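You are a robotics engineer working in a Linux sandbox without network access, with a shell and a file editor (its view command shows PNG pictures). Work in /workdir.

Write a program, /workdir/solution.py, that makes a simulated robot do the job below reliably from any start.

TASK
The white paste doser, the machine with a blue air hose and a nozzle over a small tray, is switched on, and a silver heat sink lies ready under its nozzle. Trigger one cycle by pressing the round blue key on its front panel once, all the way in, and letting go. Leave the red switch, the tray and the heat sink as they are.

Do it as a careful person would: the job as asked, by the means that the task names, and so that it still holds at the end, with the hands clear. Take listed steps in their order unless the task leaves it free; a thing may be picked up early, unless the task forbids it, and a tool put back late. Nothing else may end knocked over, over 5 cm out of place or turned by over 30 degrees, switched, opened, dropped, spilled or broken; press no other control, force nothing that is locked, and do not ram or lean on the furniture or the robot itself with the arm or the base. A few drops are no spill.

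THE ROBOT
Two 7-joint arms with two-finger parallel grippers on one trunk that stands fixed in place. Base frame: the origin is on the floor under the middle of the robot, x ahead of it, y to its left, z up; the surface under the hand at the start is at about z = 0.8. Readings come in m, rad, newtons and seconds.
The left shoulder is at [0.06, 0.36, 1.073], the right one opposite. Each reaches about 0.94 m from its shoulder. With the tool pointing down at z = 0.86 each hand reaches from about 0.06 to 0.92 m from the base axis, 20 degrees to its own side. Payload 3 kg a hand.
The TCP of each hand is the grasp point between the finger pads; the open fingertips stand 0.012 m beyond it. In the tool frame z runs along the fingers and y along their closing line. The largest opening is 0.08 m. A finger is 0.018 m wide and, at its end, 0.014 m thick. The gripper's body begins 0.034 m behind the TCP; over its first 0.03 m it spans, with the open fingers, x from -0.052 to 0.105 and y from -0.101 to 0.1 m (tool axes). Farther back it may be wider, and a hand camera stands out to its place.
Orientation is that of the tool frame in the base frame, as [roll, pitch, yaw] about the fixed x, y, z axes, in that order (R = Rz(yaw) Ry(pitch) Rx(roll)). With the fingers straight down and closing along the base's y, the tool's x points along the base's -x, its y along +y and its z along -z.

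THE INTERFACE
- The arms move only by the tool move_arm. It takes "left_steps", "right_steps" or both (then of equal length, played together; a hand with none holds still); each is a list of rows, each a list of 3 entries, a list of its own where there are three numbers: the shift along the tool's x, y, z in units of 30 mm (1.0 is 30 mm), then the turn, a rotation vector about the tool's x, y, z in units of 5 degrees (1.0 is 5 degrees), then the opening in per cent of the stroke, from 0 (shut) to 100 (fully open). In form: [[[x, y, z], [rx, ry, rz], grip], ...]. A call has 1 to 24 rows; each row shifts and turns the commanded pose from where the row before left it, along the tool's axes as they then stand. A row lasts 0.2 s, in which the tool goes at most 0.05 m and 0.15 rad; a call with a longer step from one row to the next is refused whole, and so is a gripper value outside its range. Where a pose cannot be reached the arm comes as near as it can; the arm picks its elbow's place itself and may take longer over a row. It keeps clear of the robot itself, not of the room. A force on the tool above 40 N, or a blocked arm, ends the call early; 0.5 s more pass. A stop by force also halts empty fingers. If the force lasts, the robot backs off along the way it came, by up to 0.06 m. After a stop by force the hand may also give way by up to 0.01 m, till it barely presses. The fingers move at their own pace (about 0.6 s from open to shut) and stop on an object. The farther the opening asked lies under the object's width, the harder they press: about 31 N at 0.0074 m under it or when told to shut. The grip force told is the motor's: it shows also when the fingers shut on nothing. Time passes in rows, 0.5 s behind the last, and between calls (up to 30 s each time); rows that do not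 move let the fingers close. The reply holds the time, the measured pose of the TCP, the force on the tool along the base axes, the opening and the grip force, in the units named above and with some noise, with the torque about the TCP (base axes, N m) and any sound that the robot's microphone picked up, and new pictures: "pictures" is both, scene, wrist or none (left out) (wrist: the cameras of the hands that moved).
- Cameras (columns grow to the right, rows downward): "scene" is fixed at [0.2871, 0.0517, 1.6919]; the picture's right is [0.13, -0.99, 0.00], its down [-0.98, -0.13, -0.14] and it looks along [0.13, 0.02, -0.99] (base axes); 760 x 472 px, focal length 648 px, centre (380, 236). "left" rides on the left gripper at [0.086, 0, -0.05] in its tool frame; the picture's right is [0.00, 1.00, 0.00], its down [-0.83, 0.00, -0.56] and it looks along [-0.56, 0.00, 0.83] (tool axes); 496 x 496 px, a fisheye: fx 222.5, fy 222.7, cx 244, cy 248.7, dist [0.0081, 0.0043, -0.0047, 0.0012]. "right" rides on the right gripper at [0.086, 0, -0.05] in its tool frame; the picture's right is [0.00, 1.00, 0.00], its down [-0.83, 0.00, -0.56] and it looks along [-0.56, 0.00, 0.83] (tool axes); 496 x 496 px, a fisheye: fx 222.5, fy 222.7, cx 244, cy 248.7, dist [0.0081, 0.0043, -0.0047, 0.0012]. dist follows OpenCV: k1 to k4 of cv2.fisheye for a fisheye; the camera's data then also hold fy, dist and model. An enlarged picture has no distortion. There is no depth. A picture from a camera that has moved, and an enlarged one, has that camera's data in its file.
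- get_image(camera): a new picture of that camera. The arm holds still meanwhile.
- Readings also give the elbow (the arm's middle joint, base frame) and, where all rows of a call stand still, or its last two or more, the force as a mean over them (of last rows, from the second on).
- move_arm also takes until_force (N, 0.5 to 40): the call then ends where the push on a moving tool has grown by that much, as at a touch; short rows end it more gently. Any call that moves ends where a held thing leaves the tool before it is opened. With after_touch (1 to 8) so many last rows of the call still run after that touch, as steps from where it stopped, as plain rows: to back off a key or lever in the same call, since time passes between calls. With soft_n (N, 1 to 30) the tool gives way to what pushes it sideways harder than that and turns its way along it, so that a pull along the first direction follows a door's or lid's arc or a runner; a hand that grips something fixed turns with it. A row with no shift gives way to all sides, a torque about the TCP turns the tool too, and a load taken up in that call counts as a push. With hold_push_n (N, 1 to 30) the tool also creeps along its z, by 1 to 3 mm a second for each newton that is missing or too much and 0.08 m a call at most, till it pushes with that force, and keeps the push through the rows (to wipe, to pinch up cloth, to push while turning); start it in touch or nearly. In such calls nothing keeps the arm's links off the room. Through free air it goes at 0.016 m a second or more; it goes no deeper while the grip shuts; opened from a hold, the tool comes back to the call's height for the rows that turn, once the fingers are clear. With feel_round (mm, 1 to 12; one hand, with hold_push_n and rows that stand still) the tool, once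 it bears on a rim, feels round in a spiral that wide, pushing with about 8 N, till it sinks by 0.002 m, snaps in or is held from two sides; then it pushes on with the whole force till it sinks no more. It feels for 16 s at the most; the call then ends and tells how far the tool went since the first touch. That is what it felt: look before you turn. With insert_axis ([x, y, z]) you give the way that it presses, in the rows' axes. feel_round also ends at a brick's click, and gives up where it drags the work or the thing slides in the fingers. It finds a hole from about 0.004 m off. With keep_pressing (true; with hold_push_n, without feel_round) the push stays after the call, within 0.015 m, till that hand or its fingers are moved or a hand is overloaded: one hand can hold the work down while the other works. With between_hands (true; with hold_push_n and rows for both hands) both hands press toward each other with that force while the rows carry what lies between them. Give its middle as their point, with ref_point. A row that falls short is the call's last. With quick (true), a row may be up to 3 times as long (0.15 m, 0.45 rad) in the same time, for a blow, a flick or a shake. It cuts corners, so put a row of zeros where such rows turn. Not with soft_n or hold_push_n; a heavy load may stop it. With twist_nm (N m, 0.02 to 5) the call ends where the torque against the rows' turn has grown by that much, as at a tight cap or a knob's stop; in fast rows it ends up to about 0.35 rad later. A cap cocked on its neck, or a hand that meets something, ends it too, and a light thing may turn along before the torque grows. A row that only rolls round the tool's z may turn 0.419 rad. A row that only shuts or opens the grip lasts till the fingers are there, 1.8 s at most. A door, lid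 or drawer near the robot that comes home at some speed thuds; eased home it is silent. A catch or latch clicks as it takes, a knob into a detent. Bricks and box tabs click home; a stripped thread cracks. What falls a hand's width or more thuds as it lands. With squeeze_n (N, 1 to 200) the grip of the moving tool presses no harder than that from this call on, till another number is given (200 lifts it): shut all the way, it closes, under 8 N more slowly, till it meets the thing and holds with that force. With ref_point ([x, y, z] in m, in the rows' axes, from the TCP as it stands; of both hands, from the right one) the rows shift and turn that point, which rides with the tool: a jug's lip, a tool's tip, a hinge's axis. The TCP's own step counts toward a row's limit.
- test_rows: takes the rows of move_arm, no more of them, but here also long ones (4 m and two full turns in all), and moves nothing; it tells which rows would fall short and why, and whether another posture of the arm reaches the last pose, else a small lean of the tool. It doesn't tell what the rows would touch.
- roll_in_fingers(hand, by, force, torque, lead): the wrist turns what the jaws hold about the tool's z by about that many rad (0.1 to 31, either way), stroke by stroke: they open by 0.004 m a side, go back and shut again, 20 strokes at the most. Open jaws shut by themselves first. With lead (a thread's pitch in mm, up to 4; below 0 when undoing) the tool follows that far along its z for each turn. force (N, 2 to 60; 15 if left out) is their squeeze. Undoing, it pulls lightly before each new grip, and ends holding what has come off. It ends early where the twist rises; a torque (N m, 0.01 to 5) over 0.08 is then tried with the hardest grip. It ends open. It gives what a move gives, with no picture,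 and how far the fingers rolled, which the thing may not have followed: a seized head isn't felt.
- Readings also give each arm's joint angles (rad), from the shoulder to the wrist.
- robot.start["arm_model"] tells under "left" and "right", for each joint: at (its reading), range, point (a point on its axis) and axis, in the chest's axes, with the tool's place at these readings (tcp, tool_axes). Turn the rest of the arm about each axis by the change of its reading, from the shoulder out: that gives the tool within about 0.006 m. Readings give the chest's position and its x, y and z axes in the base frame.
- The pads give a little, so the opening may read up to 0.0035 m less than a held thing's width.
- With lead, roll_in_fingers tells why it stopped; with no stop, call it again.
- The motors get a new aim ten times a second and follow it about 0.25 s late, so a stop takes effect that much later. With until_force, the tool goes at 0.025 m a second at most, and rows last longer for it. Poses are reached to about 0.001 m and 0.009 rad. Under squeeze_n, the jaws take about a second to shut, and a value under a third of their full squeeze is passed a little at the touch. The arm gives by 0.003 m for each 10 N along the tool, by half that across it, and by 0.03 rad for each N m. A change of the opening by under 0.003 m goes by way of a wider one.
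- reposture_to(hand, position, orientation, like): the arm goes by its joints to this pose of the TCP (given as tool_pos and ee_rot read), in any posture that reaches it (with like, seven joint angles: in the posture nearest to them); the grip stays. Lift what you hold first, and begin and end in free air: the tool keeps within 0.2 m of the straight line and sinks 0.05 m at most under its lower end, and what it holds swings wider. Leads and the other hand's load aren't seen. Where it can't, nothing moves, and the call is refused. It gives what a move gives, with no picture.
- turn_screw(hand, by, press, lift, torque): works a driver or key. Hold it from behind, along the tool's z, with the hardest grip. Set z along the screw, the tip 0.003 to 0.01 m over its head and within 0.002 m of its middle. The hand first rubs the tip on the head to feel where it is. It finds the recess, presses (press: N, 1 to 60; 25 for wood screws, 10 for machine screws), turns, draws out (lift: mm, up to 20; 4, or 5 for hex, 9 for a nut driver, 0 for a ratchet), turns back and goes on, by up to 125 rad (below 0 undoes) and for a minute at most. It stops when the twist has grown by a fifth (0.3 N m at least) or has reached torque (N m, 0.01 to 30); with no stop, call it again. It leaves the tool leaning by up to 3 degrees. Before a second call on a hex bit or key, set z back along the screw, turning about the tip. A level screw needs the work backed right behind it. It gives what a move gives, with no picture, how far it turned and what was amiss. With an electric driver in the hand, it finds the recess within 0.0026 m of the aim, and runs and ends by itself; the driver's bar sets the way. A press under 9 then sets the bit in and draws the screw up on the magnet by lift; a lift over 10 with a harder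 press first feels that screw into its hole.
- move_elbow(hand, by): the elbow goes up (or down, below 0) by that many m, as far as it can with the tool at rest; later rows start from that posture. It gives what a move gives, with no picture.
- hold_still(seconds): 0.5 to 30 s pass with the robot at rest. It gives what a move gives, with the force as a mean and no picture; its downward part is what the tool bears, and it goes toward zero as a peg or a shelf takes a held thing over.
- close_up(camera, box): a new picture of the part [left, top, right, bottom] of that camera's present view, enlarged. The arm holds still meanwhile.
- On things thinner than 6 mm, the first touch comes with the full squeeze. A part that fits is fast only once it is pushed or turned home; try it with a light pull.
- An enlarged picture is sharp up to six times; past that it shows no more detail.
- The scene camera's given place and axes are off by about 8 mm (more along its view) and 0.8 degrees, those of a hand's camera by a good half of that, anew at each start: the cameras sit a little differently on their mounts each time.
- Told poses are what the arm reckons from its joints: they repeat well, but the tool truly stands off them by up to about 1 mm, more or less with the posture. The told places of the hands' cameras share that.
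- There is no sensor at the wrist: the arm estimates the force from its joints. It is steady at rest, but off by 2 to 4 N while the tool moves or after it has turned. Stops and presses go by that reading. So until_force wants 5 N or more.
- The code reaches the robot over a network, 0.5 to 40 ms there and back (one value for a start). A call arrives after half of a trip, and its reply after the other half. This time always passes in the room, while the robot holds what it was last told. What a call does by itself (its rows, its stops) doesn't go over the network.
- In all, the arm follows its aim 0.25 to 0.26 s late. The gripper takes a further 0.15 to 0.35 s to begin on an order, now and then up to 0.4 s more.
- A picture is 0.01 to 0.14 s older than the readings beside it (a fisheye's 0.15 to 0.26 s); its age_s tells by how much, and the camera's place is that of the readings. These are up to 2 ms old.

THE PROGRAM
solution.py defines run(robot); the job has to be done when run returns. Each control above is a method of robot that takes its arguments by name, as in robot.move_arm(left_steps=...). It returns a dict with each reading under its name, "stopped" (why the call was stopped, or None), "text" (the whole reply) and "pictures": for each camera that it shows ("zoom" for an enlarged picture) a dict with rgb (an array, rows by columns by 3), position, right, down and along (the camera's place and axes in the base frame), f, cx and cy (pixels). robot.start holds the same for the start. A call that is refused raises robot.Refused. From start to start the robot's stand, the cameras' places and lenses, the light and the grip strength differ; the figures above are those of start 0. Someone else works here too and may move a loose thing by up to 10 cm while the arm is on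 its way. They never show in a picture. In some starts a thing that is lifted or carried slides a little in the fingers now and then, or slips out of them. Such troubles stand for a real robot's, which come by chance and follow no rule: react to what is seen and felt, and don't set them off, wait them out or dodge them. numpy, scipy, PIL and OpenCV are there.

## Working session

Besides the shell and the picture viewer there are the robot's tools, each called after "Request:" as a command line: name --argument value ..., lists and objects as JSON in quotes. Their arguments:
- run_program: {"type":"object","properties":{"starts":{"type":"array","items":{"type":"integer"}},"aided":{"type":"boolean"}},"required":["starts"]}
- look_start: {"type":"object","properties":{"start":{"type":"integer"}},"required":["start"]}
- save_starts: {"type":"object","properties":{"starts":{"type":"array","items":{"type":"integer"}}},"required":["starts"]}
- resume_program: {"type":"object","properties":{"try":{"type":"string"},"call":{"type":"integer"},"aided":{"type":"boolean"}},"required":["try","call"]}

Start 0 reads:
t: 0.0
left_tool_pos: [0.4543, 0.2992, 1.0779]
left_ee_rot: [-3.142, 0.0, -3.14]
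left_force: [0.0, 0.0, 0.0]
left_torque: [0.0, 0.0, 0.0]
left_grip_width: 0.08
left_grasp_force: 0.0
left_joint angles: [0.07, -0.461, 0.079, 2.52, 0.04, 1.082, 0.122]
left_elbow: [-0.0081, 0.358, 1.393]
right_tool_pos: [0.5653, -0.1581, 1.0209]
right_ee_rot: [3.141, 0.0, -3.14]
right_force: [0.0, 0.0, 0.0]
right_torque: [0.0, 0.0, 0.0]
right_grip_width: 0.08
right_grasp_force: 0.1
right_joint angles: [0.297, 0.044, 0.084, 2.152, -0.005, 0.948, 0.382]
right_elbow: [0.1499, -0.325, 1.3849]
chest position: [0.0, 0.0, 1.073]
chest axes: [[1.0, 0.0004, 0.0], [-0.0004, 1.0, 0.0], [0.0, 0.0, 1.0]]
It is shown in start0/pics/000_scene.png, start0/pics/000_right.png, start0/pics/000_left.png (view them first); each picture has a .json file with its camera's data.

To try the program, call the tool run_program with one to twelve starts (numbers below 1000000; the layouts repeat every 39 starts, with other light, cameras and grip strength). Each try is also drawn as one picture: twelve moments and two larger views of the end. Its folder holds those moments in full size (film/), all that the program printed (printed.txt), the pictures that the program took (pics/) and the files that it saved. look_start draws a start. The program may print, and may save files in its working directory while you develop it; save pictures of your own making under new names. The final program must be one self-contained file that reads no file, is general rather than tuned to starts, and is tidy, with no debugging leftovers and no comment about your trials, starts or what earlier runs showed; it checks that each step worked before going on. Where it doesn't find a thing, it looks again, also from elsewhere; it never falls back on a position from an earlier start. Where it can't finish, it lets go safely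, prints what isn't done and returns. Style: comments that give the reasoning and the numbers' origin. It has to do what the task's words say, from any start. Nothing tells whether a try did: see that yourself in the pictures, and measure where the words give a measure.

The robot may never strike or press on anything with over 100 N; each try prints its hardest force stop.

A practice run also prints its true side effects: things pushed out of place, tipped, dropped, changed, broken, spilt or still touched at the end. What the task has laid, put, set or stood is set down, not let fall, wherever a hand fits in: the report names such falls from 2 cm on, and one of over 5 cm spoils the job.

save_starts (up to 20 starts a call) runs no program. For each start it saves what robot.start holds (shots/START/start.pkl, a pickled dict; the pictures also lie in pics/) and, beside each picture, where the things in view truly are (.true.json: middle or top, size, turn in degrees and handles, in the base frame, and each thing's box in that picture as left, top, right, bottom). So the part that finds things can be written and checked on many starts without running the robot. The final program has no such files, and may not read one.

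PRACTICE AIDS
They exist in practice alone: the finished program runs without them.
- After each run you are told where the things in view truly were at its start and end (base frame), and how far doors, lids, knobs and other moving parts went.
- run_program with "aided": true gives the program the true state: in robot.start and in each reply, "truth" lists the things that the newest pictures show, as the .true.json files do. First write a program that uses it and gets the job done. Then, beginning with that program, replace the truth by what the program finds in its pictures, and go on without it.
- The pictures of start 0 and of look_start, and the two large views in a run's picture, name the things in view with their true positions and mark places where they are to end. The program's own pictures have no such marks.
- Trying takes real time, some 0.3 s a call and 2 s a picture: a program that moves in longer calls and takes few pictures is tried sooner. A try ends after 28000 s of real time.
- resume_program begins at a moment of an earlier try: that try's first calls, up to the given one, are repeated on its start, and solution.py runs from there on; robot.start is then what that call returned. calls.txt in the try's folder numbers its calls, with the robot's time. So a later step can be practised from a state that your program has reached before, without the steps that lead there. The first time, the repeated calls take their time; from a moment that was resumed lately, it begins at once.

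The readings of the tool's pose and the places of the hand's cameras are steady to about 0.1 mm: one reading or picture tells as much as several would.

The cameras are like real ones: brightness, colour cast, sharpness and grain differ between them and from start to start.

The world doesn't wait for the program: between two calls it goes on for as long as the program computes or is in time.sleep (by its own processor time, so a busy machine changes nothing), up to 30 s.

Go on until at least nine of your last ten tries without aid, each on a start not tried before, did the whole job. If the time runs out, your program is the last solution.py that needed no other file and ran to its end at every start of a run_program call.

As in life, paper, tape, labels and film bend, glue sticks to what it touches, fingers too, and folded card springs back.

```bash
cd /workdir; ls -laR . | head -50; cat start0/pics/*.json
```

```text
.:
total 16
drwxr-xr-x  4 agent agent 4096 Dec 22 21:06 .
drwxr-xr-x 22 root  root  4096 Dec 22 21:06 ..
drwxr-xr-x  2 agent agent 4096 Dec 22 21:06 pics
drwxr-xr-x  3 agent agent 4096 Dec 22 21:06 start0

./pics:
total 8
drwxr-xr-x 2 agent agent 4096 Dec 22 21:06 .
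drwxr-xr-x 4 agent agent 4096 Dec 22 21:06 ..

./start0:
total 12
drwxr-xr-x 3 agent agent 4096 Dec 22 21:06 .
drwxr-xr-x 4 agent agent 4096 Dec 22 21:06 ..
drwxr-xr-x 2 agent agent 4096 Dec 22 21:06 pics

./start0/pics:
total 1196
drwxr-xr-x 2 agent agent   4096 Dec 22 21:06 .
drwxr-xr-x 3 agent agent   4096 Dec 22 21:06 ..
-rw-r--r-- 1 agent agent    273 Jan  1  1970 000_left.json
-rw-r--r-- 1 agent agent 377816 Jan  1  1970 000_left.png
-rw-r--r-- 1 agent agent    274 Jan  1  1970 000_right.json
-rw-r--r-- 1 agent agent 340142 Jan  1  1970 000_right.png
-rw-r--r-- 1 agent agent    198 Jan  1  1970 000_scene.json
-rw-r--r-- 1 agent agent 476244 Jan  1  1970 000_scene.png
{"position": [0.3676, 0.2993, 1.1281], "right": [-0.0013, 1.0, -0.0013], "down": [0.8275, 0.0017, 0.5615], "along": [0.5615, -0.0004, -0.8275], "f": 222.5, "cx": 244.0, "cy": 248.7, "fy": 222.7, "dist": [0.0081, 0.0043, -0.0047, 0.0012], "model": "fisheye", "age_s": 0.203}{"position": [0.4789, -0.1581, 1.0718], "right": [-0.0016, 1.0, -0.0013], "down": [0.8267, 0.0021, 0.5625], "along": [0.5625, -0.0002, -0.8268], "f": 222.5, "cx": 244.0, "cy": 248.7, "fy": 222.7, "dist": [0.0081, 0.0043, -0.0047, 0.0012], "model": "fisheye", "age_s": 0.225}{"position": [0.2871, 0.0517, 1.6919], "right": [0.1318, -0.9913, 0.0], "down": [-0.9821, -0.1306, -0.1356], "along": [0.1345, 0.0179, -0.9908], "f": 648.4, "cx": 380.0, "cy": 236.0, "age_s": 0.071}
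```

View /workdir/start0/pics/000_scene.png

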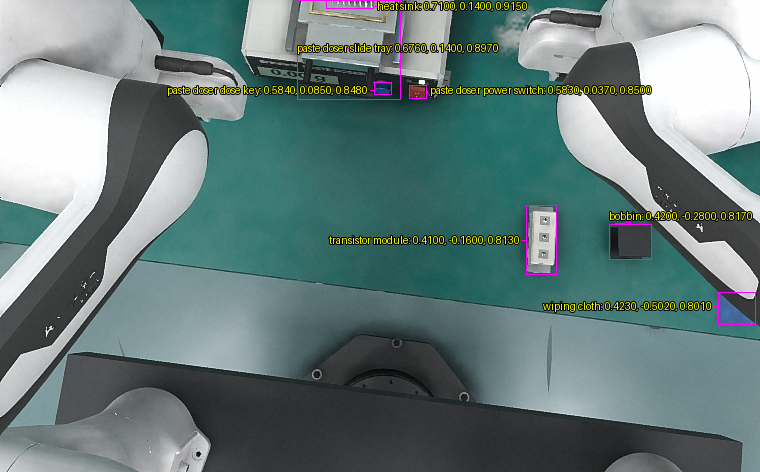

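View /workdir/start0/pics/000_right.png

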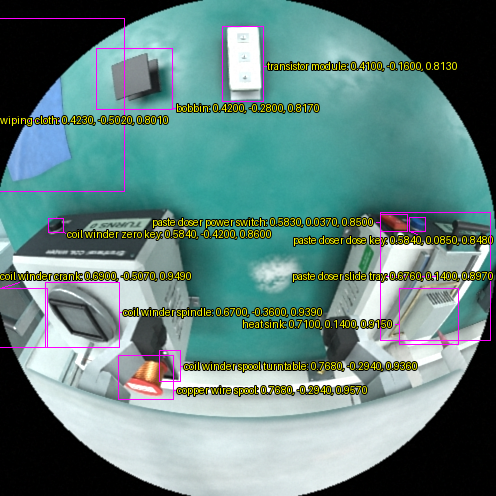

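View /workdir/start0/pics/000_left.png

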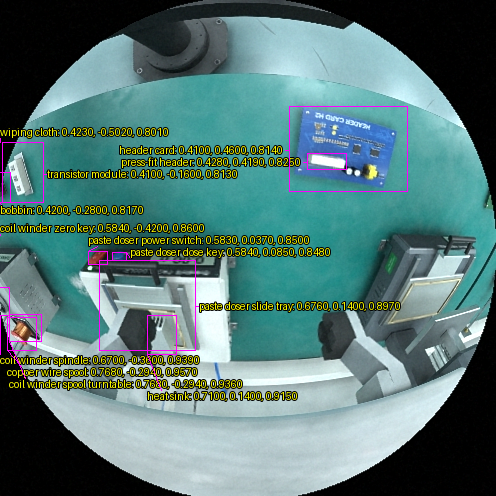

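Request:
save_starts --starts '[0,1,2,3,4,5,6,7,8,9,10,11,12,13,14,15,16,17,18,19]'

```text
shots/0: start.pkl, pics/000_scene.true.json, pics/000_right.true.json, pics/000_left.true.json
shots/1: start.pkl, pics/000_scene.true.json, pics/000_right.true.json, pics/000_left.true.json
shots/2: start.pkl, pics/000_scene.true.json, pics/000_right.true.json, pics/000_left.true.json
shots/3: start.pkl, pics/000_scene.true.json, pics/000_right.true.json, pics/000_left.true.json
shots/4: start.pkl, pics/000_scene.true.json, pics/000_right.true.json, pics/000_left.true.json
shots/5: start.pkl, pics/000_scene.true.json, pics/000_right.true.json, pics/000_left.true.json
shots/6: start.pkl, pics/000_scene.true.json, pics/000_right.true.json, pics/000_left.true.json
shots/7: start.pkl, pics/000_scene.true.json, pics/000_right.true.json, pics/000_left.true.json
shots/8: start.pkl, pics/000_scene.true.json, pics/000_right.true.json, pics/000_left.true.json
shots/9: start.pkl, pics/000_scene.true.json, pics/000_right.true.json, pics/000_left.true.json
shots/10: start.pkl, pics/000_scene.true.json, pics/000_right.true.json, pics/000_left.true.json
shots/11: start.pkl, pics/000_scene.true.json, pics/000_right.true.json, pics/000_left.true.json
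shots/12: start.pkl, pics/000_scene.true.json, pics/000_right.true.json, pics/000_left.true.json
shots/13: start.pkl, pics/000_scene.true.json, pics/000_right.true.json, pics/000_left.true.json
shots/14: start.pkl, pics/000_scene.true.json, pics/000_right.true.json, pics/000_left.true.json
shots/15: start.pkl, pics/000_scene.true.json, pics/000_right.true.json, pics/000_left.true.json
shots/16: start.pkl, pics/000_scene.true.json, pics/000_right.true.json, pics/000_left.true.json
shots/17: start.pkl, pics/000_scene.true.json, pics/000_right.true.json, pics/000_left.true.json
shots/18: start.pkl, pics/000_scene.true.json, pics/000_right.true.json, pics/000_left.true.json
shots/19: start.pkl, pics/000_scene.true.json, pics/000_right.true.json, pics/000_left.true.json
```

Request:
look_start --start 1

```text
t: 0.0
left_tool_pos: [0.529, 0.2927, 1.0173]
left_ee_rot: [3.142, 0.0, 3.141]
left_force: [0.0, 0.0, 0.0]
left_torque: [0.0, 0.0, 0.0]
left_grip_width: 0.08
left_grasp_force: 0.1
left_joint angles: [0.072, -0.154, 0.072, 2.393, 0.014, 0.902, 0.133]
left_elbow: [0.0929, 0.3519, 1.398]
right_tool_pos: [0.492, -0.1519, 1.0394]
right_ee_rot: [-3.141, 0.0, 3.14]
right_force: [0.0, 0.0, 0.0]
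right_torque: [0.0, 0.0, 0.0]
right_grip_width: 0.08
right_grasp_force: 0.0
right_joint angles: [0.347, -0.168, 0.099, 2.346, 0.019, 0.962, 0.435]
right_elbow: [0.084, -0.3429, 1.3982]
chest position: [0.0001, -0.0, 1.0728]
chest axes: [[1.0, 0.0, 0.0], [0.0, 1.0, 0.0], [0.0, 0.0, 1.0]]
pictures: runs/002_start1/pics/000_scene.png, runs/002_start1/pics/000_right.png, runs/002_start1/pics/000_left.png
```

```bash
cd /workdir; cat shots/0/pics/000_scene.true.json; echo; python3 -c "
import pickle,json,glob
d=pickle.load(open('shots/0/start.pkl','rb'))
for k,v in d.items():
    if k=='pictures':
        for c,p in v.items(): print(c,{a:(b if a!='rgb' else b.shape) for a,b in p.items()})
    else: print(k,v)
for s in range(20):
    t={}
    for f in glob.glob(f'shots/{s}/pics/*.true.json'):
        j=json.load(open(f))
        print(s,f,type(j)) if s==0 else None
"

```

```text
{"time_s": 0.0, "things": [{"name": "paste doser dose key", "centre": [0.584, 0.085, 0.848], "handles": [[0.578, 0.085, 0.848]], "moves": "slides", "axis": [1.0, 0.0, 0.0], "now": -0.0, "shut_open": [0.0, 0.005], "box": [374, 82, 391, 94]}, {"name": "coil winder spindle", "centre": [0.67, -0.36, 0.939], "moves": "turns", "axis": [0.0, 0.0, 1.0], "pivot": [0.67, -0.36, 0.935], "now": -0.0, "shut_open": [0.0, 360.0]}, {"name": "copper wire spool", "centre": [0.768, -0.294, 0.957], "size": [0.06, 0.06, 0.04], "yaw": -90.0, "tilt": 0, "foot_top_z": [0.937, 0.977]}, {"name": "coil winder spool turntable", "centre": [0.768, -0.294, 0.936], "moves": "turns", "axis": [0.0, 0.0, 1.0], "pivot": [0.768, -0.294, 0.935], "now": 0.0, "shut_open": [0.0, 360.0]}, {"name": "transistor module", "centre": [0.41, -0.16, 0.813], "size": [0.034, 0.094, 0.027], "yaw": -87.0, "tilt": 0, "foot_top_z": [0.8, 0.827], "box": [526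, 205, 556, 274]}, {"name": "paste doser power switch", "centre": [0.583, 0.037, 0.85], "handles": [[0.581, 0.037, 0.836]], "moves": "turns", "axis": [0.0, -1.0, 0.0], "pivot": [0.585, 0.037, 0.85], "now": 7.0, "shut_open": [-7.0, 7.0], "box": [409, 85, 426, 98]}, {"name": "bobbin", "centre": [0.42, -0.28, 0.817], "size": [0.044, 0.044, 0.034], "yaw": -84.0, "tilt": 0, "foot_top_z": [0.8, 0.834], "box": [609, 224, 651, 259]}, {"name": "press-fit header", "centre": [0.428, 0.419, 0.825], "moves": "slides", "axis": [0.0, 0.0, -1.0], "now": 0.0, "shut_open": [0.0, 0.005]}, {"name": "coil winder zero key", "centre": [0.584, -0.42, 0.86], "handles": [[0.578, -0.42, 0.86]], "moves": "slides", "axis": [1.0, 0.0, 0.0], "now": -0.0, "shut_open": [0.0, 0.005]}, {"name": "header card", "centre": [0.41, 0.46, 0.814], "size": [0.16, 0.1, 0.028], "yaw": -93.0, "tilt": 0, "foot_top_z": [0.8, 0.828]}, {"name": "paste doser slide tray", "centre": [0.676, 0.14, 0.897], "handles": [[0.552, 0.14, 0.906]], "moves": "slides", "axis": [-1.0, 0.0, 0.0], "now": 0.0, "shut_open": [0.0, 0.16], "box": [297, 0, 400, 99]}, {"name": "heat sink", "centre": [0.71, 0.14, 0.915], "size": [0.06, 0.08, 0.03], "yaw": 90.0, "tilt": 0, "foot_top_z": [0.9, 0.93], "box": [326, 0, 373, 8]}, {"name": "coil winder crank", "centre": [0.69, -0.507, 0.949], "handles": [[0.69, -0.53, 0.97]], "moves": "turns", "axis": [0.0, -1.0, 0.0], "pivot": [0.69, -0.36, 0.91], "now": -0.0, "shut_open": [0.0, 360.0]}, {"name": "wiping cloth", "centre": [0.423, -0.502, 0.801], "corners": [[0.327, -0.417, 0.803], [0.337, -0.593, 0.801], [0.514, -0.584, 0.801], [0.504, -0.408, 0.801]], "top_z": 0.803, "own_corners": [[0.327, -0.417, 0.803], [0.337, -0.593, 0.801], [0.514, -0.584, 0.801], [0.504, -0.408, 0.801]], "lies_open": 1.0, "box":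 [718, 292, 755, 324]}]}
stopped None
text t: 0.0
left_tool_pos: [0.4543, 0.2992, 1.0779]
left_ee_rot: [-3.142, 0.0, -3.14]
left_force: [0.0, 0.0, 0.0]
left_torque: [0.0, 0.0, 0.0]
left_grip_width: 0.08
left_grasp_force: 0.0
left_joint angles: [0.07, -0.461, 0.079, 2.52, 0.04, 1.082, 0.122]
left_elbow: [-0.0081, 0.358, 1.393]
right_tool_pos: [0.5653, -0.1581, 1.0209]
right_ee_rot: [3.141, 0.0, -3.14]
right_force: [0.0, 0.0, 0.0]
right_torque: [0.0, 0.0, 0.0]
right_grip_width: 0.08
right_grasp_force: 0.1
right_joint angles: [0.297, 0.044, 0.084, 2.152, -0.005, 0.948, 0.382]
right_elbow: [0.1499, -0.325, 1.3849]
chest position: [0.0, 0.0, 1.073]
chest axes: [[1.0, 0.0004, 0.0], [-0.0004, 1.0, 0.0], [0.0, 0.0, 1.0]]
t 0.0
left_tool_pos [0.4543, 0.2992, 1.0779]
left_ee_rot [-3.142, 0.0, -3.14]
left_force [0.0, 0.0, 0.0]
left_torque [0.0, 0.0, 0.0]
left_grip_width 0.08
left_grasp_force 0.0
left_joint angles [0.07, -0.461, 0.079, 2.52, 0.04, 1.082, 0.122]
left_elbow [-0.0081, 0.358, 1.393]
right_tool_pos [0.5653, -0.1581, 1.0209]
right_ee_rot [3.141, 0.0, -3.14]
right_force [0.0, 0.0, 0.0]
right_torque [0.0, 0.0, 0.0]
right_grip_width 0.08
right_grasp_force 0.1
right_joint angles [0.297, 0.044, 0.084, 2.152, -0.005, 0.948, 0.382]
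right_elbow [0.1499, -0.325, 1.3849]
chest position [0.0, 0.0, 1.073]
chest axes [[1.0, 0.0004, 0.0], [-0.0004, 1.0, 0.0], [0.0, 0.0, 1.0]]
scene {'position': array([0.2871, 0.0517, 1.6919]), 'right': array([ 0.1318, -0.9913,  0.    ]), 'down': array([-0.9821, -0.1306, -0.1356]), 'along': array([ 0.1345,  0.0179, -0.9908]), 'f': 648.4, 'cx': 380.0, 'cy': 236.0, 'age_s': 0.071, 'rgb': (472, 760, 3)}
right {'position': array([ 0.4789, -0.1581,  1.0718]), 'right': array([-0.0016,  1.    , -0.0013]), 'down': array([0.8267, 0.0021, 0.5625]), 'along': array([ 5.625e-01, -2.000e-04, -8.268e-01]), 'f': 222.5, 'cx': 244.0, 'cy': 248.7, 'fy': 222.7, 'dist': array([ 0.0081,  0.0043, -0.0047,  0.0012]), 'model': 'fisheye', 'age_s': 0.225, 'rgb': (496, 496, 3)}
left {'position': array([0.3676, 0.2993, 1.1281]), 'right': array([-0.0013,  1.    , -0.0013]), 'down': array([0.8275, 0.0017, 0.5615]), 'along': array([ 5.615e-01, -4.000e-04, -8.275e-01]), 'f': 222.5, 'cx': 244.0, 'cy': 248.7, 'fy': 222.7, 'dist': array([ 0.0081,  0.0043, -0.0047,  0.0012]), 'model': 'fisheye', 'age_s': 0.203, 'rgb': (496, 496, 3)}
arm_model {'left': {'at': [0.06946, -0.46164, 0.07802, 2.52026, 0.03927, 1.08263, 0.1213], 'range': [[-2.86234, 2.86234], [-1.72788, 1.72788], [-2.86234, 2.86234], [0.10472, 3.03687], [-2.86234, 2.86234], [-0.57596, 3.12414], [-3.64774, 2.07694]], 'point': [[0.06, 0.36, 0.0], [0.06, 0.36, 0.0], [-0.0804, 0.3698, 0.2829], [-0.0074, 0.3582, 0.3196], [0.3672, 0.3095, 0.212], [0.3672, 0.3095, 0.212], [0.4545, 0.2989, 0.105]], 'axis': [[0.0, 0.0, -1.0], [0.0694, 0.9976, 0.0], [0.4443, -0.0309, -0.8953], [0.1387, 0.9897, 0.0347], [-0.8765, 0.1064, 0.4696], [0.1205, 0.9927, 0.0], [0.0006, 0.0, 1.0]], 'slides': [False, False, False, False, False, False, False], 'tcp': [0.4544, 0.2989, 0.005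], 'tool_axes': [[-1.0, -0.0005, 0.0006], [-0.0005, 1.0, 0.0], [-0.0006, 0.0, -1.0]]}, 'right': {'at': [0.29758, 0.04328, 0.08325, 2.15129, -0.00506, 0.94684, 0.3824], 'range': [[-2.86234, 2.86234], [-1.72788, 1.72788], [-2.86234, 2.86234], [0.10472, 3.03687], [-2.86234, 2.86234], [-0.57596, 3.12414], [-3.64774, 2.07694]], 'point': [[0.06, -0.36, 0.0], [0.06, -0.36, 0.0], [0.0731, -0.356, 0.3157], [0.1496, -0.3254, 0.3121], [0.4835, -0.1911, 0.1549], [0.4835, -0.1911, 0.1549], [0.5652, -0.1582, 0.0479]], 'axis': [[0.0, 0.0, 1.0], [-0.2932, 0.9561, 0.0], [0.0414, 0.0127, 0.9991], [-0.3716, 0.9284, 0.0036], [0.7529, 0.3036, -0.584], [-0.3743, 0.9273, -0.0005], [0.0005, -0.0003, -1.0]], 'slides': [False, False, False, False, False, False, False], 'tcp': [0.5652, -0.1582, -0.0521], 'tool_axes': [[-1.0, -0.0012, -0.0005], [-0.0012, 1.0, -0.0003], [0.0005, -0.0003, -1.0]]}}
0 shots/0/pics/000_scene.true.json <class 'dict'>
0 shots/0/pics/000_right.true.json <class 'dict'>
0 shots/0/pics/000_left.true.json <class 'dict'>
```

Request:
save_starts --starts '[20,21,22,23,24,25,26,27,28]'

```text
shots/20: start.pkl, pics/000_scene.true.json, pics/000_right.true.json, pics/000_left.true.json
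shots/21: start.pkl, pics/000_scene.true.json, pics/000_right.true.json, pics/000_left.true.json
shots/22: start.pkl, pics/000_scene.true.json, pics/000_right.true.json, pics/000_left.true.json
shots/23: start.pkl, pics/000_scene.true.json, pics/000_right.true.json, pics/000_left.true.json
shots/24: start.pkl, pics/000_scene.true.json, pics/000_right.true.json, pics/000_left.true.json
shots/25: start.pkl, pics/000_scene.true.json, pics/000_right.true.json, pics/000_left.true.json
shots/26: start.pkl, pics/000_scene.true.json, pics/000_right.true.json, pics/000_left.true.json
shots/27: start.pkl, pics/000_scene.true.json, pics/000_right.true.json, pics/000_left.true.json
shots/28: start.pkl, pics/000_scene.true.json, pics/000_right.true.json, pics/000_left.true.json
```

```bash
cd /workdir; cat > tab.py <<'E'
import pickle,json,glob
import numpy as np
from PIL import Image, ImageDraw
ims=[]
for s in range(29):
    d=pickle.load(open(f'shots/{s}/start.pkl','rb'))
    t={}
    vis={}
    for c in ['scene','left','right']:
        j=json.load(open(f'shots/{s}/pics/000_{c}.true.json'))
        for th in j['things']:
            t[th['name']]=th
            if th['name']=='paste doser dose key': vis[c]=th.get('box')
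    k=t.get('paste doser dose key');p=t.get('paste doser power switch');tr=t.get('paste doser slide tray')
    print(s,k and (k['centre'],k['handles'],k['axis']),p and p['centre'],tr and tr['handles'],vis)
    print('    ',d['left_tool_pos'],d['right_tool_pos'],d['pictures']['scene']['position'],d['pictures']['scene']['along'],d['pictures']['scene']['f'],d['chest position'])
    if s<6: print('    ',list(t))
    ims.append(Image.fromarray(d['pictures']['scene']['rgb']))
for k in range(0,29,9):
    W=Image.new('RGB',(760*3,472*3))
    for i,im in enumerate(ims[k:k+9]):
        ImageDraw.Draw(im).text((5,5),str(k+i),fill=(255,0,0))
        W.paste(im,((i%3)*760,(i//3)*472))
    W.save(f'pics/sheet{k}.png')
E
python3 tab.py
```

```text
0 ([0.584, 0.085, 0.848], [[0.578, 0.085, 0.848]], [1.0, 0.0, 0.0]) [0.583, 0.037, 0.85] [[0.552, 0.14, 0.906]] {'scene': [374, 82, 391, 94], 'left': [112, 252, 126, 260], 'right': [409, 217, 425, 231]}
     [0.4543, 0.2992, 1.0779] [0.5653, -0.1581, 1.0209] [0.2871 0.0517 1.6919] [ 0.1345  0.0179 -0.9908] 648.4 [0.0, 0.0, 1.073]
     ['paste doser dose key', 'coil winder spindle', 'copper wire spool', 'coil winder spool turntable', 'transistor module', 'paste doser power switch', 'bobbin', 'press-fit header', 'coil winder zero key', 'header card', 'paste doser slide tray', 'heat sink', 'coil winder crank', 'wiping cloth']
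1 ([0.534, 0.035, 0.848], [[0.528, 0.035, 0.848]], [1.0, 0.0, 0.0]) [0.533, -0.013, 0.85] [[0.502, 0.09, 0.906]] {'scene': [340, 103, 357, 115], 'left': [53, 213, 68, 221], 'right': [370, 221, 386, 234]}
     [0.529, 0.2927, 1.0173] [0.492, -0.1519, 1.0394] [0.2498 0.0376 1.6972] [ 0.1123 -0.0187 -0.9935] 648.4 [0.0001, -0.0, 1.0728]
     ['paste doser dose key', 'paste doser power switch', 'paste doser slide tray', 'press-fit header', 'heat sink', 'transistor module', 'header card', 'coil winder spindle', 'copper wire spool', 'bobbin', 'coil winder spool turntable', 'arbor press lever', 'coil winder zero key', 'arbor press ram', 'arbor press slide tray', 'coil winder crank']
2 ([0.584, 0.035, 0.848], [[0.578, 0.035, 0.848]], [1.0, 0.0, 0.0]) [0.583, -0.013, 0.85] [[0.552, 0.09, 0.906]] {'scene': [351, 388, 367, 398], 'left': [71, 251, 85, 260], 'right': [364, 179, 380, 191]}
     [0.4917, 0.2984, 1.026] [0.5863, -0.1614, 1.083] [0.4663 0.0379 1.7269] [-0.1144 -0.0154 -0.9933] 648.4 [0.0001, -0.0, 1.0732]
     ['paste doser dose key', 'press-fit header', 'header card', 'paste doser power switch', 'copper wire spool', 'coil winder spool turntable', 'coil winder spindle', 'paste doser slide tray', 'heat sink', 'transistor module', 'bobbin', 'coil winder zero key', 'arbor press ram', 'coil winder crank', 'arbor press slide tray']
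3 ([0.584, 0.085, 0.848], [[0.578, 0.085, 0.848]], [1.0, 0.0, 0.0]) [0.583, 0.037, 0.85] [[0.552, 0.14, 0.906]] {'scene': [282, 363, 294, 374], 'left': [45, 247, 60, 258], 'right': [428, 156, 451, 173]}
     [0.5381, 0.3478, 0.9824] [0.6594, -0.1308, 0.988] [0.5451 0.2231 1.7252] [-0.1995 -0.1992 -0.9594] 648.4 [-0.0001, 0.0, 1.0731]
     ['paste doser dose key', 'copper wire spool', 'coil winder spool turntable', 'press-fit header', 'paste doser power switch', 'coil winder spindle', 'header card', 'paste doser slide tray', 'heat sink', 'transistor module', 'coil winder zero key', 'bobbin', 'arbor press ram', 'arbor press slide tray']
4 ([0.534, 0.035, 0.848], [[0.528, 0.035, 0.848]], [1.0, 0.0, 0.0]) [0.533, -0.013, 0.85] [[0.502, 0.09, 0.906]] {'scene': [272, 258, 285, 270], 'left': [9, 198, 26, 212], 'right': [396, 191, 411, 202]}
     [0.5623, 0.3289, 0.9841] [0.5255, -0.2299, 1.0854] [0.2162 0.1351 1.7399] [ 0.2325 -0.249  -0.9402] 648.4 [-0.0, 0.0001, 1.0731]
     ['paste doser dose key', 'press-fit header', 'coil winder spindle', 'copper wire spool', 'paste doser slide tray', 'heat sink', 'coil winder spool turntable', 'header card', 'transistor module', 'paste doser power switch', 'bobbin', 'coil winder zero key', 'arbor press ram', 'arbor press slide tray', 'coil winder crank']
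5 ([0.584, 0.035, 0.848], [[0.578, 0.035, 0.848]], [1.0, 0.0, 0.0]) [0.583, -0.013, 0.85] [[0.552, 0.09, 0.906]] {'scene': [421, 148, 437, 161], 'left': None, 'right': [386, 243, 400, 256]}
     [0.5193, 0.2701, 1.0842] [0.5013, -0.1909, 1.0322] [ 0.1545 -0.0378  1.6511] [ 0.3344  0.1034 -0.9367] 648.4 [-0.0, -0.0001, 1.0729]
     ['paste doser dose key', 'transistor module', 'paste doser power switch', 'bobbin', 'coil winder spindle', 'press-fit header', 'paste doser slide tray', 'heat sink', 'copper wire spool', 'coil winder spool turntable', 'header card', 'arbor press lever', 'coil winder zero key', 'coil winder crank', 'wiping cloth', 'arbor press ram']
6 ([0.584, 0.085, 0.848], [[0.578, 0.085, 0.848]], [1.0, 0.0, 0.0]) [0.583, 0.037, 0.85] [[0.552, 0.14, 0.906]] {'scene': [319, 404, 337, 419], 'left': [105, 275, 123, 292], 'right': [345, 270, 360, 284]}
     [0.4877, 0.2528, 0.9886] [0.4814, -0.064, 1.0152] [0.4811 0.1112 1.6333] [-0.149  -0.0707 -0.9863] 648.4 [0.0001, 0.0, 1.0731]
7 ([0.534, 0.035, 0.848], [[0.528, 0.035, 0.848]], [1.0, 0.0, 0.0]) [0.533, -0.013, 0.85] [[0.502, 0.09, 0.906]] {'scene': [498, 236, 513, 252], 'left': [82, 204, 101, 215], 'right': [419, 192, 436, 205]}
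     [0.5342, 0.2236, 1.0103] [0.5463, -0.2186, 1.0241] [ 0.2014 -0.1397  1.6824] [ 0.2189  0.3172 -0.9227] 648.4 [-0.0, 0.0, 1.073]
8 ([0.584, 0.035, 0.848], [[0.578, 0.035, 0.848]], [1.0, 0.0, 0.0]) [0.583, -0.013, 0.85] [[0.552, 0.09, 0.906]] {'scene': [297, 392, 313, 406], 'left': [130, 256, 146, 268], 'right': [363, 187, 380, 199]}
     [0.4804, 0.1913, 1.0421] [0.5803, -0.1432, 1.0592] [0.493  0.0892 1.6668] [-0.1583 -0.088  -0.9835] 648.4 [0.0, 0.0002, 1.073]
9 ([0.584, 0.085, 0.848], [[0.578, 0.085, 0.848]], [1.0, 0.0, 0.0]) [0.583, 0.037, 0.85] [[0.552, 0.14, 0.906]] {'scene': [342, 156, 357, 170], 'left': [102, 280, 116, 294], 'right': [370, 216, 385, 228]}
     [0.4346, 0.3172, 1.0321] [0.543, -0.1154, 1.0617] [0.119  0.1054 1.6316] [ 0.3953 -0.0684 -0.916 ] 648.4 [0.0002, 0.0001, 1.073]
10 ([0.534, 0.035, 0.848], [[0.528, 0.035, 0.848]], [1.0, 0.0, 0.0]) [0.533, -0.013, 0.85] [[0.502, 0.09, 0.906]] {'scene': [307, 187, 321, 200], 'left': [88, 212, 104, 219], 'right': [398, 187, 413, 200]}
     [0.5134, 0.2405, 1.0518] [0.5368, -0.2038, 1.0594] [0.1154 0.1128 1.6736] [ 0.3594 -0.1778 -0.9161] 646.1 [-0.0, 0.0, 1.0728]
11 ([0.584, 0.035, 0.848], [[0.578, 0.035, 0.848]], [1.0, 0.0, 0.0]) [0.583, -0.013, 0.85] [[0.552, 0.09, 0.906]] {'scene': [426, 383, 445, 397], 'left': [72, 233, 89, 239], 'right': [367, 234, 384, 249]}
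     [0.553, 0.2233, 0.9839] [0.5407, -0.1274, 1.0043] [0.4262 0.0097 1.6448] [-0.075   0.0276 -0.9968] 648.4 [-0.0001, 0.0001, 1.073]
12 ([0.584, 0.085, 0.848], [[0.578, 0.085, 0.848]], [1.0, 0.0, 0.0]) [0.583, 0.037, 0.85] [[0.552, 0.14, 0.906]] {'scene': [291, 216, 305, 229], 'left': [135, 255, 150, 266], 'right': [411, 166, 427, 179]}
     [0.464, 0.2457, 1.0604] [0.6184, -0.1871, 1.0738] [0.1305 0.1203 1.6651] [ 0.4178 -0.156  -0.8951] 619.0 [0.0, 0.0001, 1.0732]
13 ([0.534, 0.035, 0.848], [[0.528, 0.035, 0.848]], [1.0, 0.0, 0.0]) [0.533, -0.013, 0.85] [[0.502, 0.09, 0.906]] {'scene': [364, 378, 380, 388], 'left': [104, 177, 120, 188], 'right': [454, 105, 471, 118]}
     [0.5371, 0.2258, 1.0892] [0.6666, -0.2124, 0.9907] [0.3198 0.0161 1.7436] [ 0.0061  0.0152 -0.9999] 648.4 [0.0001, -0.0001, 1.073]
14 ([0.834, -0.015, 0.848], [[0.828, -0.015, 0.848]], [1.0, 0.0, 0.0]) [0.833, -0.063, 0.85] [[0.802, 0.04, 0.906]] {'scene': [374, 400, 392, 410], 'left': [73, 300, 85, 312], 'right': None}
     [0.62, 0.3153, 1.03] [0.5664, -0.2347, 0.9858] [ 0.883  -0.0056  1.6592] [-0.3076 -0.1073 -0.9454] 648.4 [0.0001, -0.0, 1.0729]
15 ([0.584, 0.085, 0.848], [[0.578, 0.085, 0.848]], [1.0, 0.0, 0.0]) [0.583, 0.037, 0.85] [[0.552, 0.14, 0.906]] {'scene': [366, 153, 381, 166], 'left': [82, 293, 97, 309], 'right': [411, 189, 426, 202]}
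     [0.4291, 0.3371, 0.9905] [0.584, -0.1794, 1.0582] [0.0993 0.0451 1.6819] [ 0.394   0.0288 -0.9187] 648.4 [-0.0001, -0.0, 1.0729]
16 ([0.534, 0.035, 0.848], [[0.528, 0.035, 0.848]], [1.0, 0.0, 0.0]) [0.533, -0.013, 0.85] [[0.502, 0.09, 0.906]] {'scene': [478, 242, 493, 258], 'left': [88, 196, 103, 206], 'right': [407, 157, 428, 172]}
     [0.5166, 0.2646, 1.0697] [0.5982, -0.1688, 1.0022] [ 0.1932 -0.1102  1.6828] [ 0.2564  0.2878 -0.9227] 648.4 [0.0002, 0.0, 1.073]
17 ([0.534, -0.015, 0.848], [[0.528, -0.015, 0.848]], [1.0, 0.0, 0.0]) [0.533, -0.063, 0.85] [[0.502, 0.04, 0.906]] {'scene': [406, 383, 423, 395], 'left': [65, 215, 81, 223], 'right': [417, 137, 434, 149]}
     [0.522, 0.2193, 1.016] [0.6233, -0.2787, 1.0677] [ 0.454  -0.049   1.7643] [-0.1515  0.0472 -0.9873] 648.4 [0.0001, 0.0, 1.0732]
18 ([0.584, 0.085, 0.848], [[0.578, 0.085, 0.848]], [1.0, 0.0, 0.0]) [0.583, 0.037, 0.85] [[0.552, 0.14, 0.906]] {'scene': [299, 376, 311, 385], 'left': [93, 283, 107, 297], 'right': [375, 154, 393, 166]}
     [0.4369, 0.3343, 1.0223] [0.6306, -0.1091, 1.0688] [0.6038 0.2219 1.7027] [-0.2709 -0.199  -0.9418] 648.4 [0.0001, 0.0001, 1.073]
19 ([0.534, 0.035, 0.848], [[0.528, 0.035, 0.848]], [1.0, 0.0, 0.0]) [0.533, -0.013, 0.85] [[0.502, 0.09, 0.906]] {'scene': [414, 117, 430, 129], 'left': [22, 163, 38, 177], 'right': [397, 188, 411, 199]}
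     [0.5931, 0.3513, 1.0434] [0.5292, -0.2345, 1.0849] [ 0.1927 -0.0189  1.7599] [ 0.1792  0.0623 -0.9818] 648.4 [0.0, 0.0001, 1.0729]
20 ([0.584, 0.035, 0.848], [[0.578, 0.035, 0.848]], [1.0, 0.0, 0.0]) [0.583, -0.013, 0.85] [[0.552, 0.09, 0.906]] {'scene': [267, 134, 282, 149], 'left': [104, 245, 117, 253], 'right': [465, 181, 479, 195]}
     [0.4744, 0.2597, 1.069] [0.636, -0.2783, 1.0041] [0.3423 0.056  1.7514] [ 0.0446 -0.0428 -0.9981] 648.4 [0.0, 0.0001, 1.0731]
21 ([0.534, 0.035, 0.848], [[0.528, 0.035, 0.848]], [1.0, 0.0, 0.0]) [0.533, -0.013, 0.85] [[0.502, 0.09, 0.906]] {'scene': [291, 395, 304, 407], 'left': [79, 237, 95, 243], 'right': [372, 209, 387, 221]}
     [0.4926, 0.2384, 0.9932] [0.5008, -0.1739, 1.0657] [0.52   0.1483 1.6553] [-0.2524 -0.1678 -0.953 ] 648.4 [-0.0, -0.0, 1.0729]
22 ([0.584, 0.035, 0.848], [[0.578, 0.035, 0.848]], [1.0, 0.0, 0.0]) [0.583, -0.013, 0.85] [[0.552, 0.09, 0.906]] {'scene': [375, 408, 392, 418], 'left': [61, 233, 73, 239], 'right': [358, 208, 373, 220]}
     [0.5168, 0.3208, 1.0395] [0.5435, -0.1509, 1.0802] [0.4338 0.0288 1.7082] [-0.0775 -0.0021 -0.997 ] 648.4 [0.0001, -0.0, 1.073]
23 ([0.534, 0.035, 0.848], [[0.528, 0.035, 0.848]], [1.0, 0.0, 0.0]) [0.533, -0.013, 0.85] [[0.502, 0.09, 0.906]] {'scene': [517, 240, 533, 257], 'left': None, 'right': [376, 178, 395, 192]}
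     [0.497, 0.2385, 1.0384] [0.5538, -0.138, 1.0294] [ 0.2052 -0.1468  1.6477] [ 0.222   0.3508 -0.9097] 648.4 [-0.0, 0.0, 1.0729]
24 ([0.584, 0.035, 0.848], [[0.578, 0.035, 0.848]], [1.0, 0.0, 0.0]) [0.583, -0.013, 0.85] [[0.552, 0.09, 0.906]] {'scene': [394, 409, 411, 418], 'left': [87, 251, 102, 261], 'right': [427, 181, 445, 197]}
     [0.5079, 0.2403, 1.0088] [0.6248, -0.2044, 1.0001] [0.5121 0.0181 1.7135] [-0.1716  0.0123 -0.9851] 648.4 [-0.0001, 0.0001, 1.0731]
25 ([0.534, 0.035, 0.848], [[0.528, 0.035, 0.848]], [1.0, 0.0, 0.0]) [0.533, -0.013, 0.85] [[0.502, 0.09, 0.906]] {'scene': [428, 401, 447, 414], 'left': [93, 242, 107, 249], 'right': [401, 202, 421, 220]}
     [0.4502, 0.2561, 1.0441] [0.5447, -0.1514, 0.9828] [ 0.5794 -0.0569  1.6487] [-0.3259  0.1127 -0.9387] 648.4 [0.0001, -0.0, 1.0729]
26 ([0.584, 0.035, 0.848], [[0.578, 0.035, 0.848]], [1.0, 0.0, 0.0]) [0.583, -0.013, 0.85] [[0.552, 0.09, 0.906]] {'scene': [275, 117, 291, 131], 'left': None, 'right': [376, 242, 388, 253]}
     [0.5484, 0.3392, 1.0322] [0.4844, -0.2202, 1.0854] [0.3228 0.0624 1.7337] [ 0.0736 -0.0536 -0.9958] 648.4 [0.0, -0.0001, 1.0731]
27 ([0.584, 0.035, 0.848], [[0.578, 0.035, 0.848]], [1.0, 0.0, 0.0]) [0.583, -0.013, 0.85] [[0.552, 0.09, 0.906]] {'scene': [362, 403, 379, 412], 'left': [42, 224, 52, 228], 'right': [378, 244, 392, 257]}
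     [0.5634, 0.3235, 1.0212] [0.4873, -0.1917, 1.0523] [0.488  0.0393 1.7186] [-0.1418 -0.0173 -0.9897] 648.4 [-0.0001, -0.0001, 1.0731]
28 ([0.534, -0.015, 0.848], [[0.528, -0.015, 0.848]], [1.0, 0.0, 0.0]) [0.533, -0.063, 0.85] [[0.502, 0.04, 0.906]] {'scene': [499, 284, 514, 300], 'left': [62, 146, 79, 158], 'right': [415, 175, 437, 193]}
     [0.5998, 0.2293, 1.0675] [0.5679, -0.2059, 0.9874] [ 0.2012 -0.174   1.6933] [ 0.2495  0.3569 -0.9002] 648.4 [0.0, 0.0, 1.0729]
```

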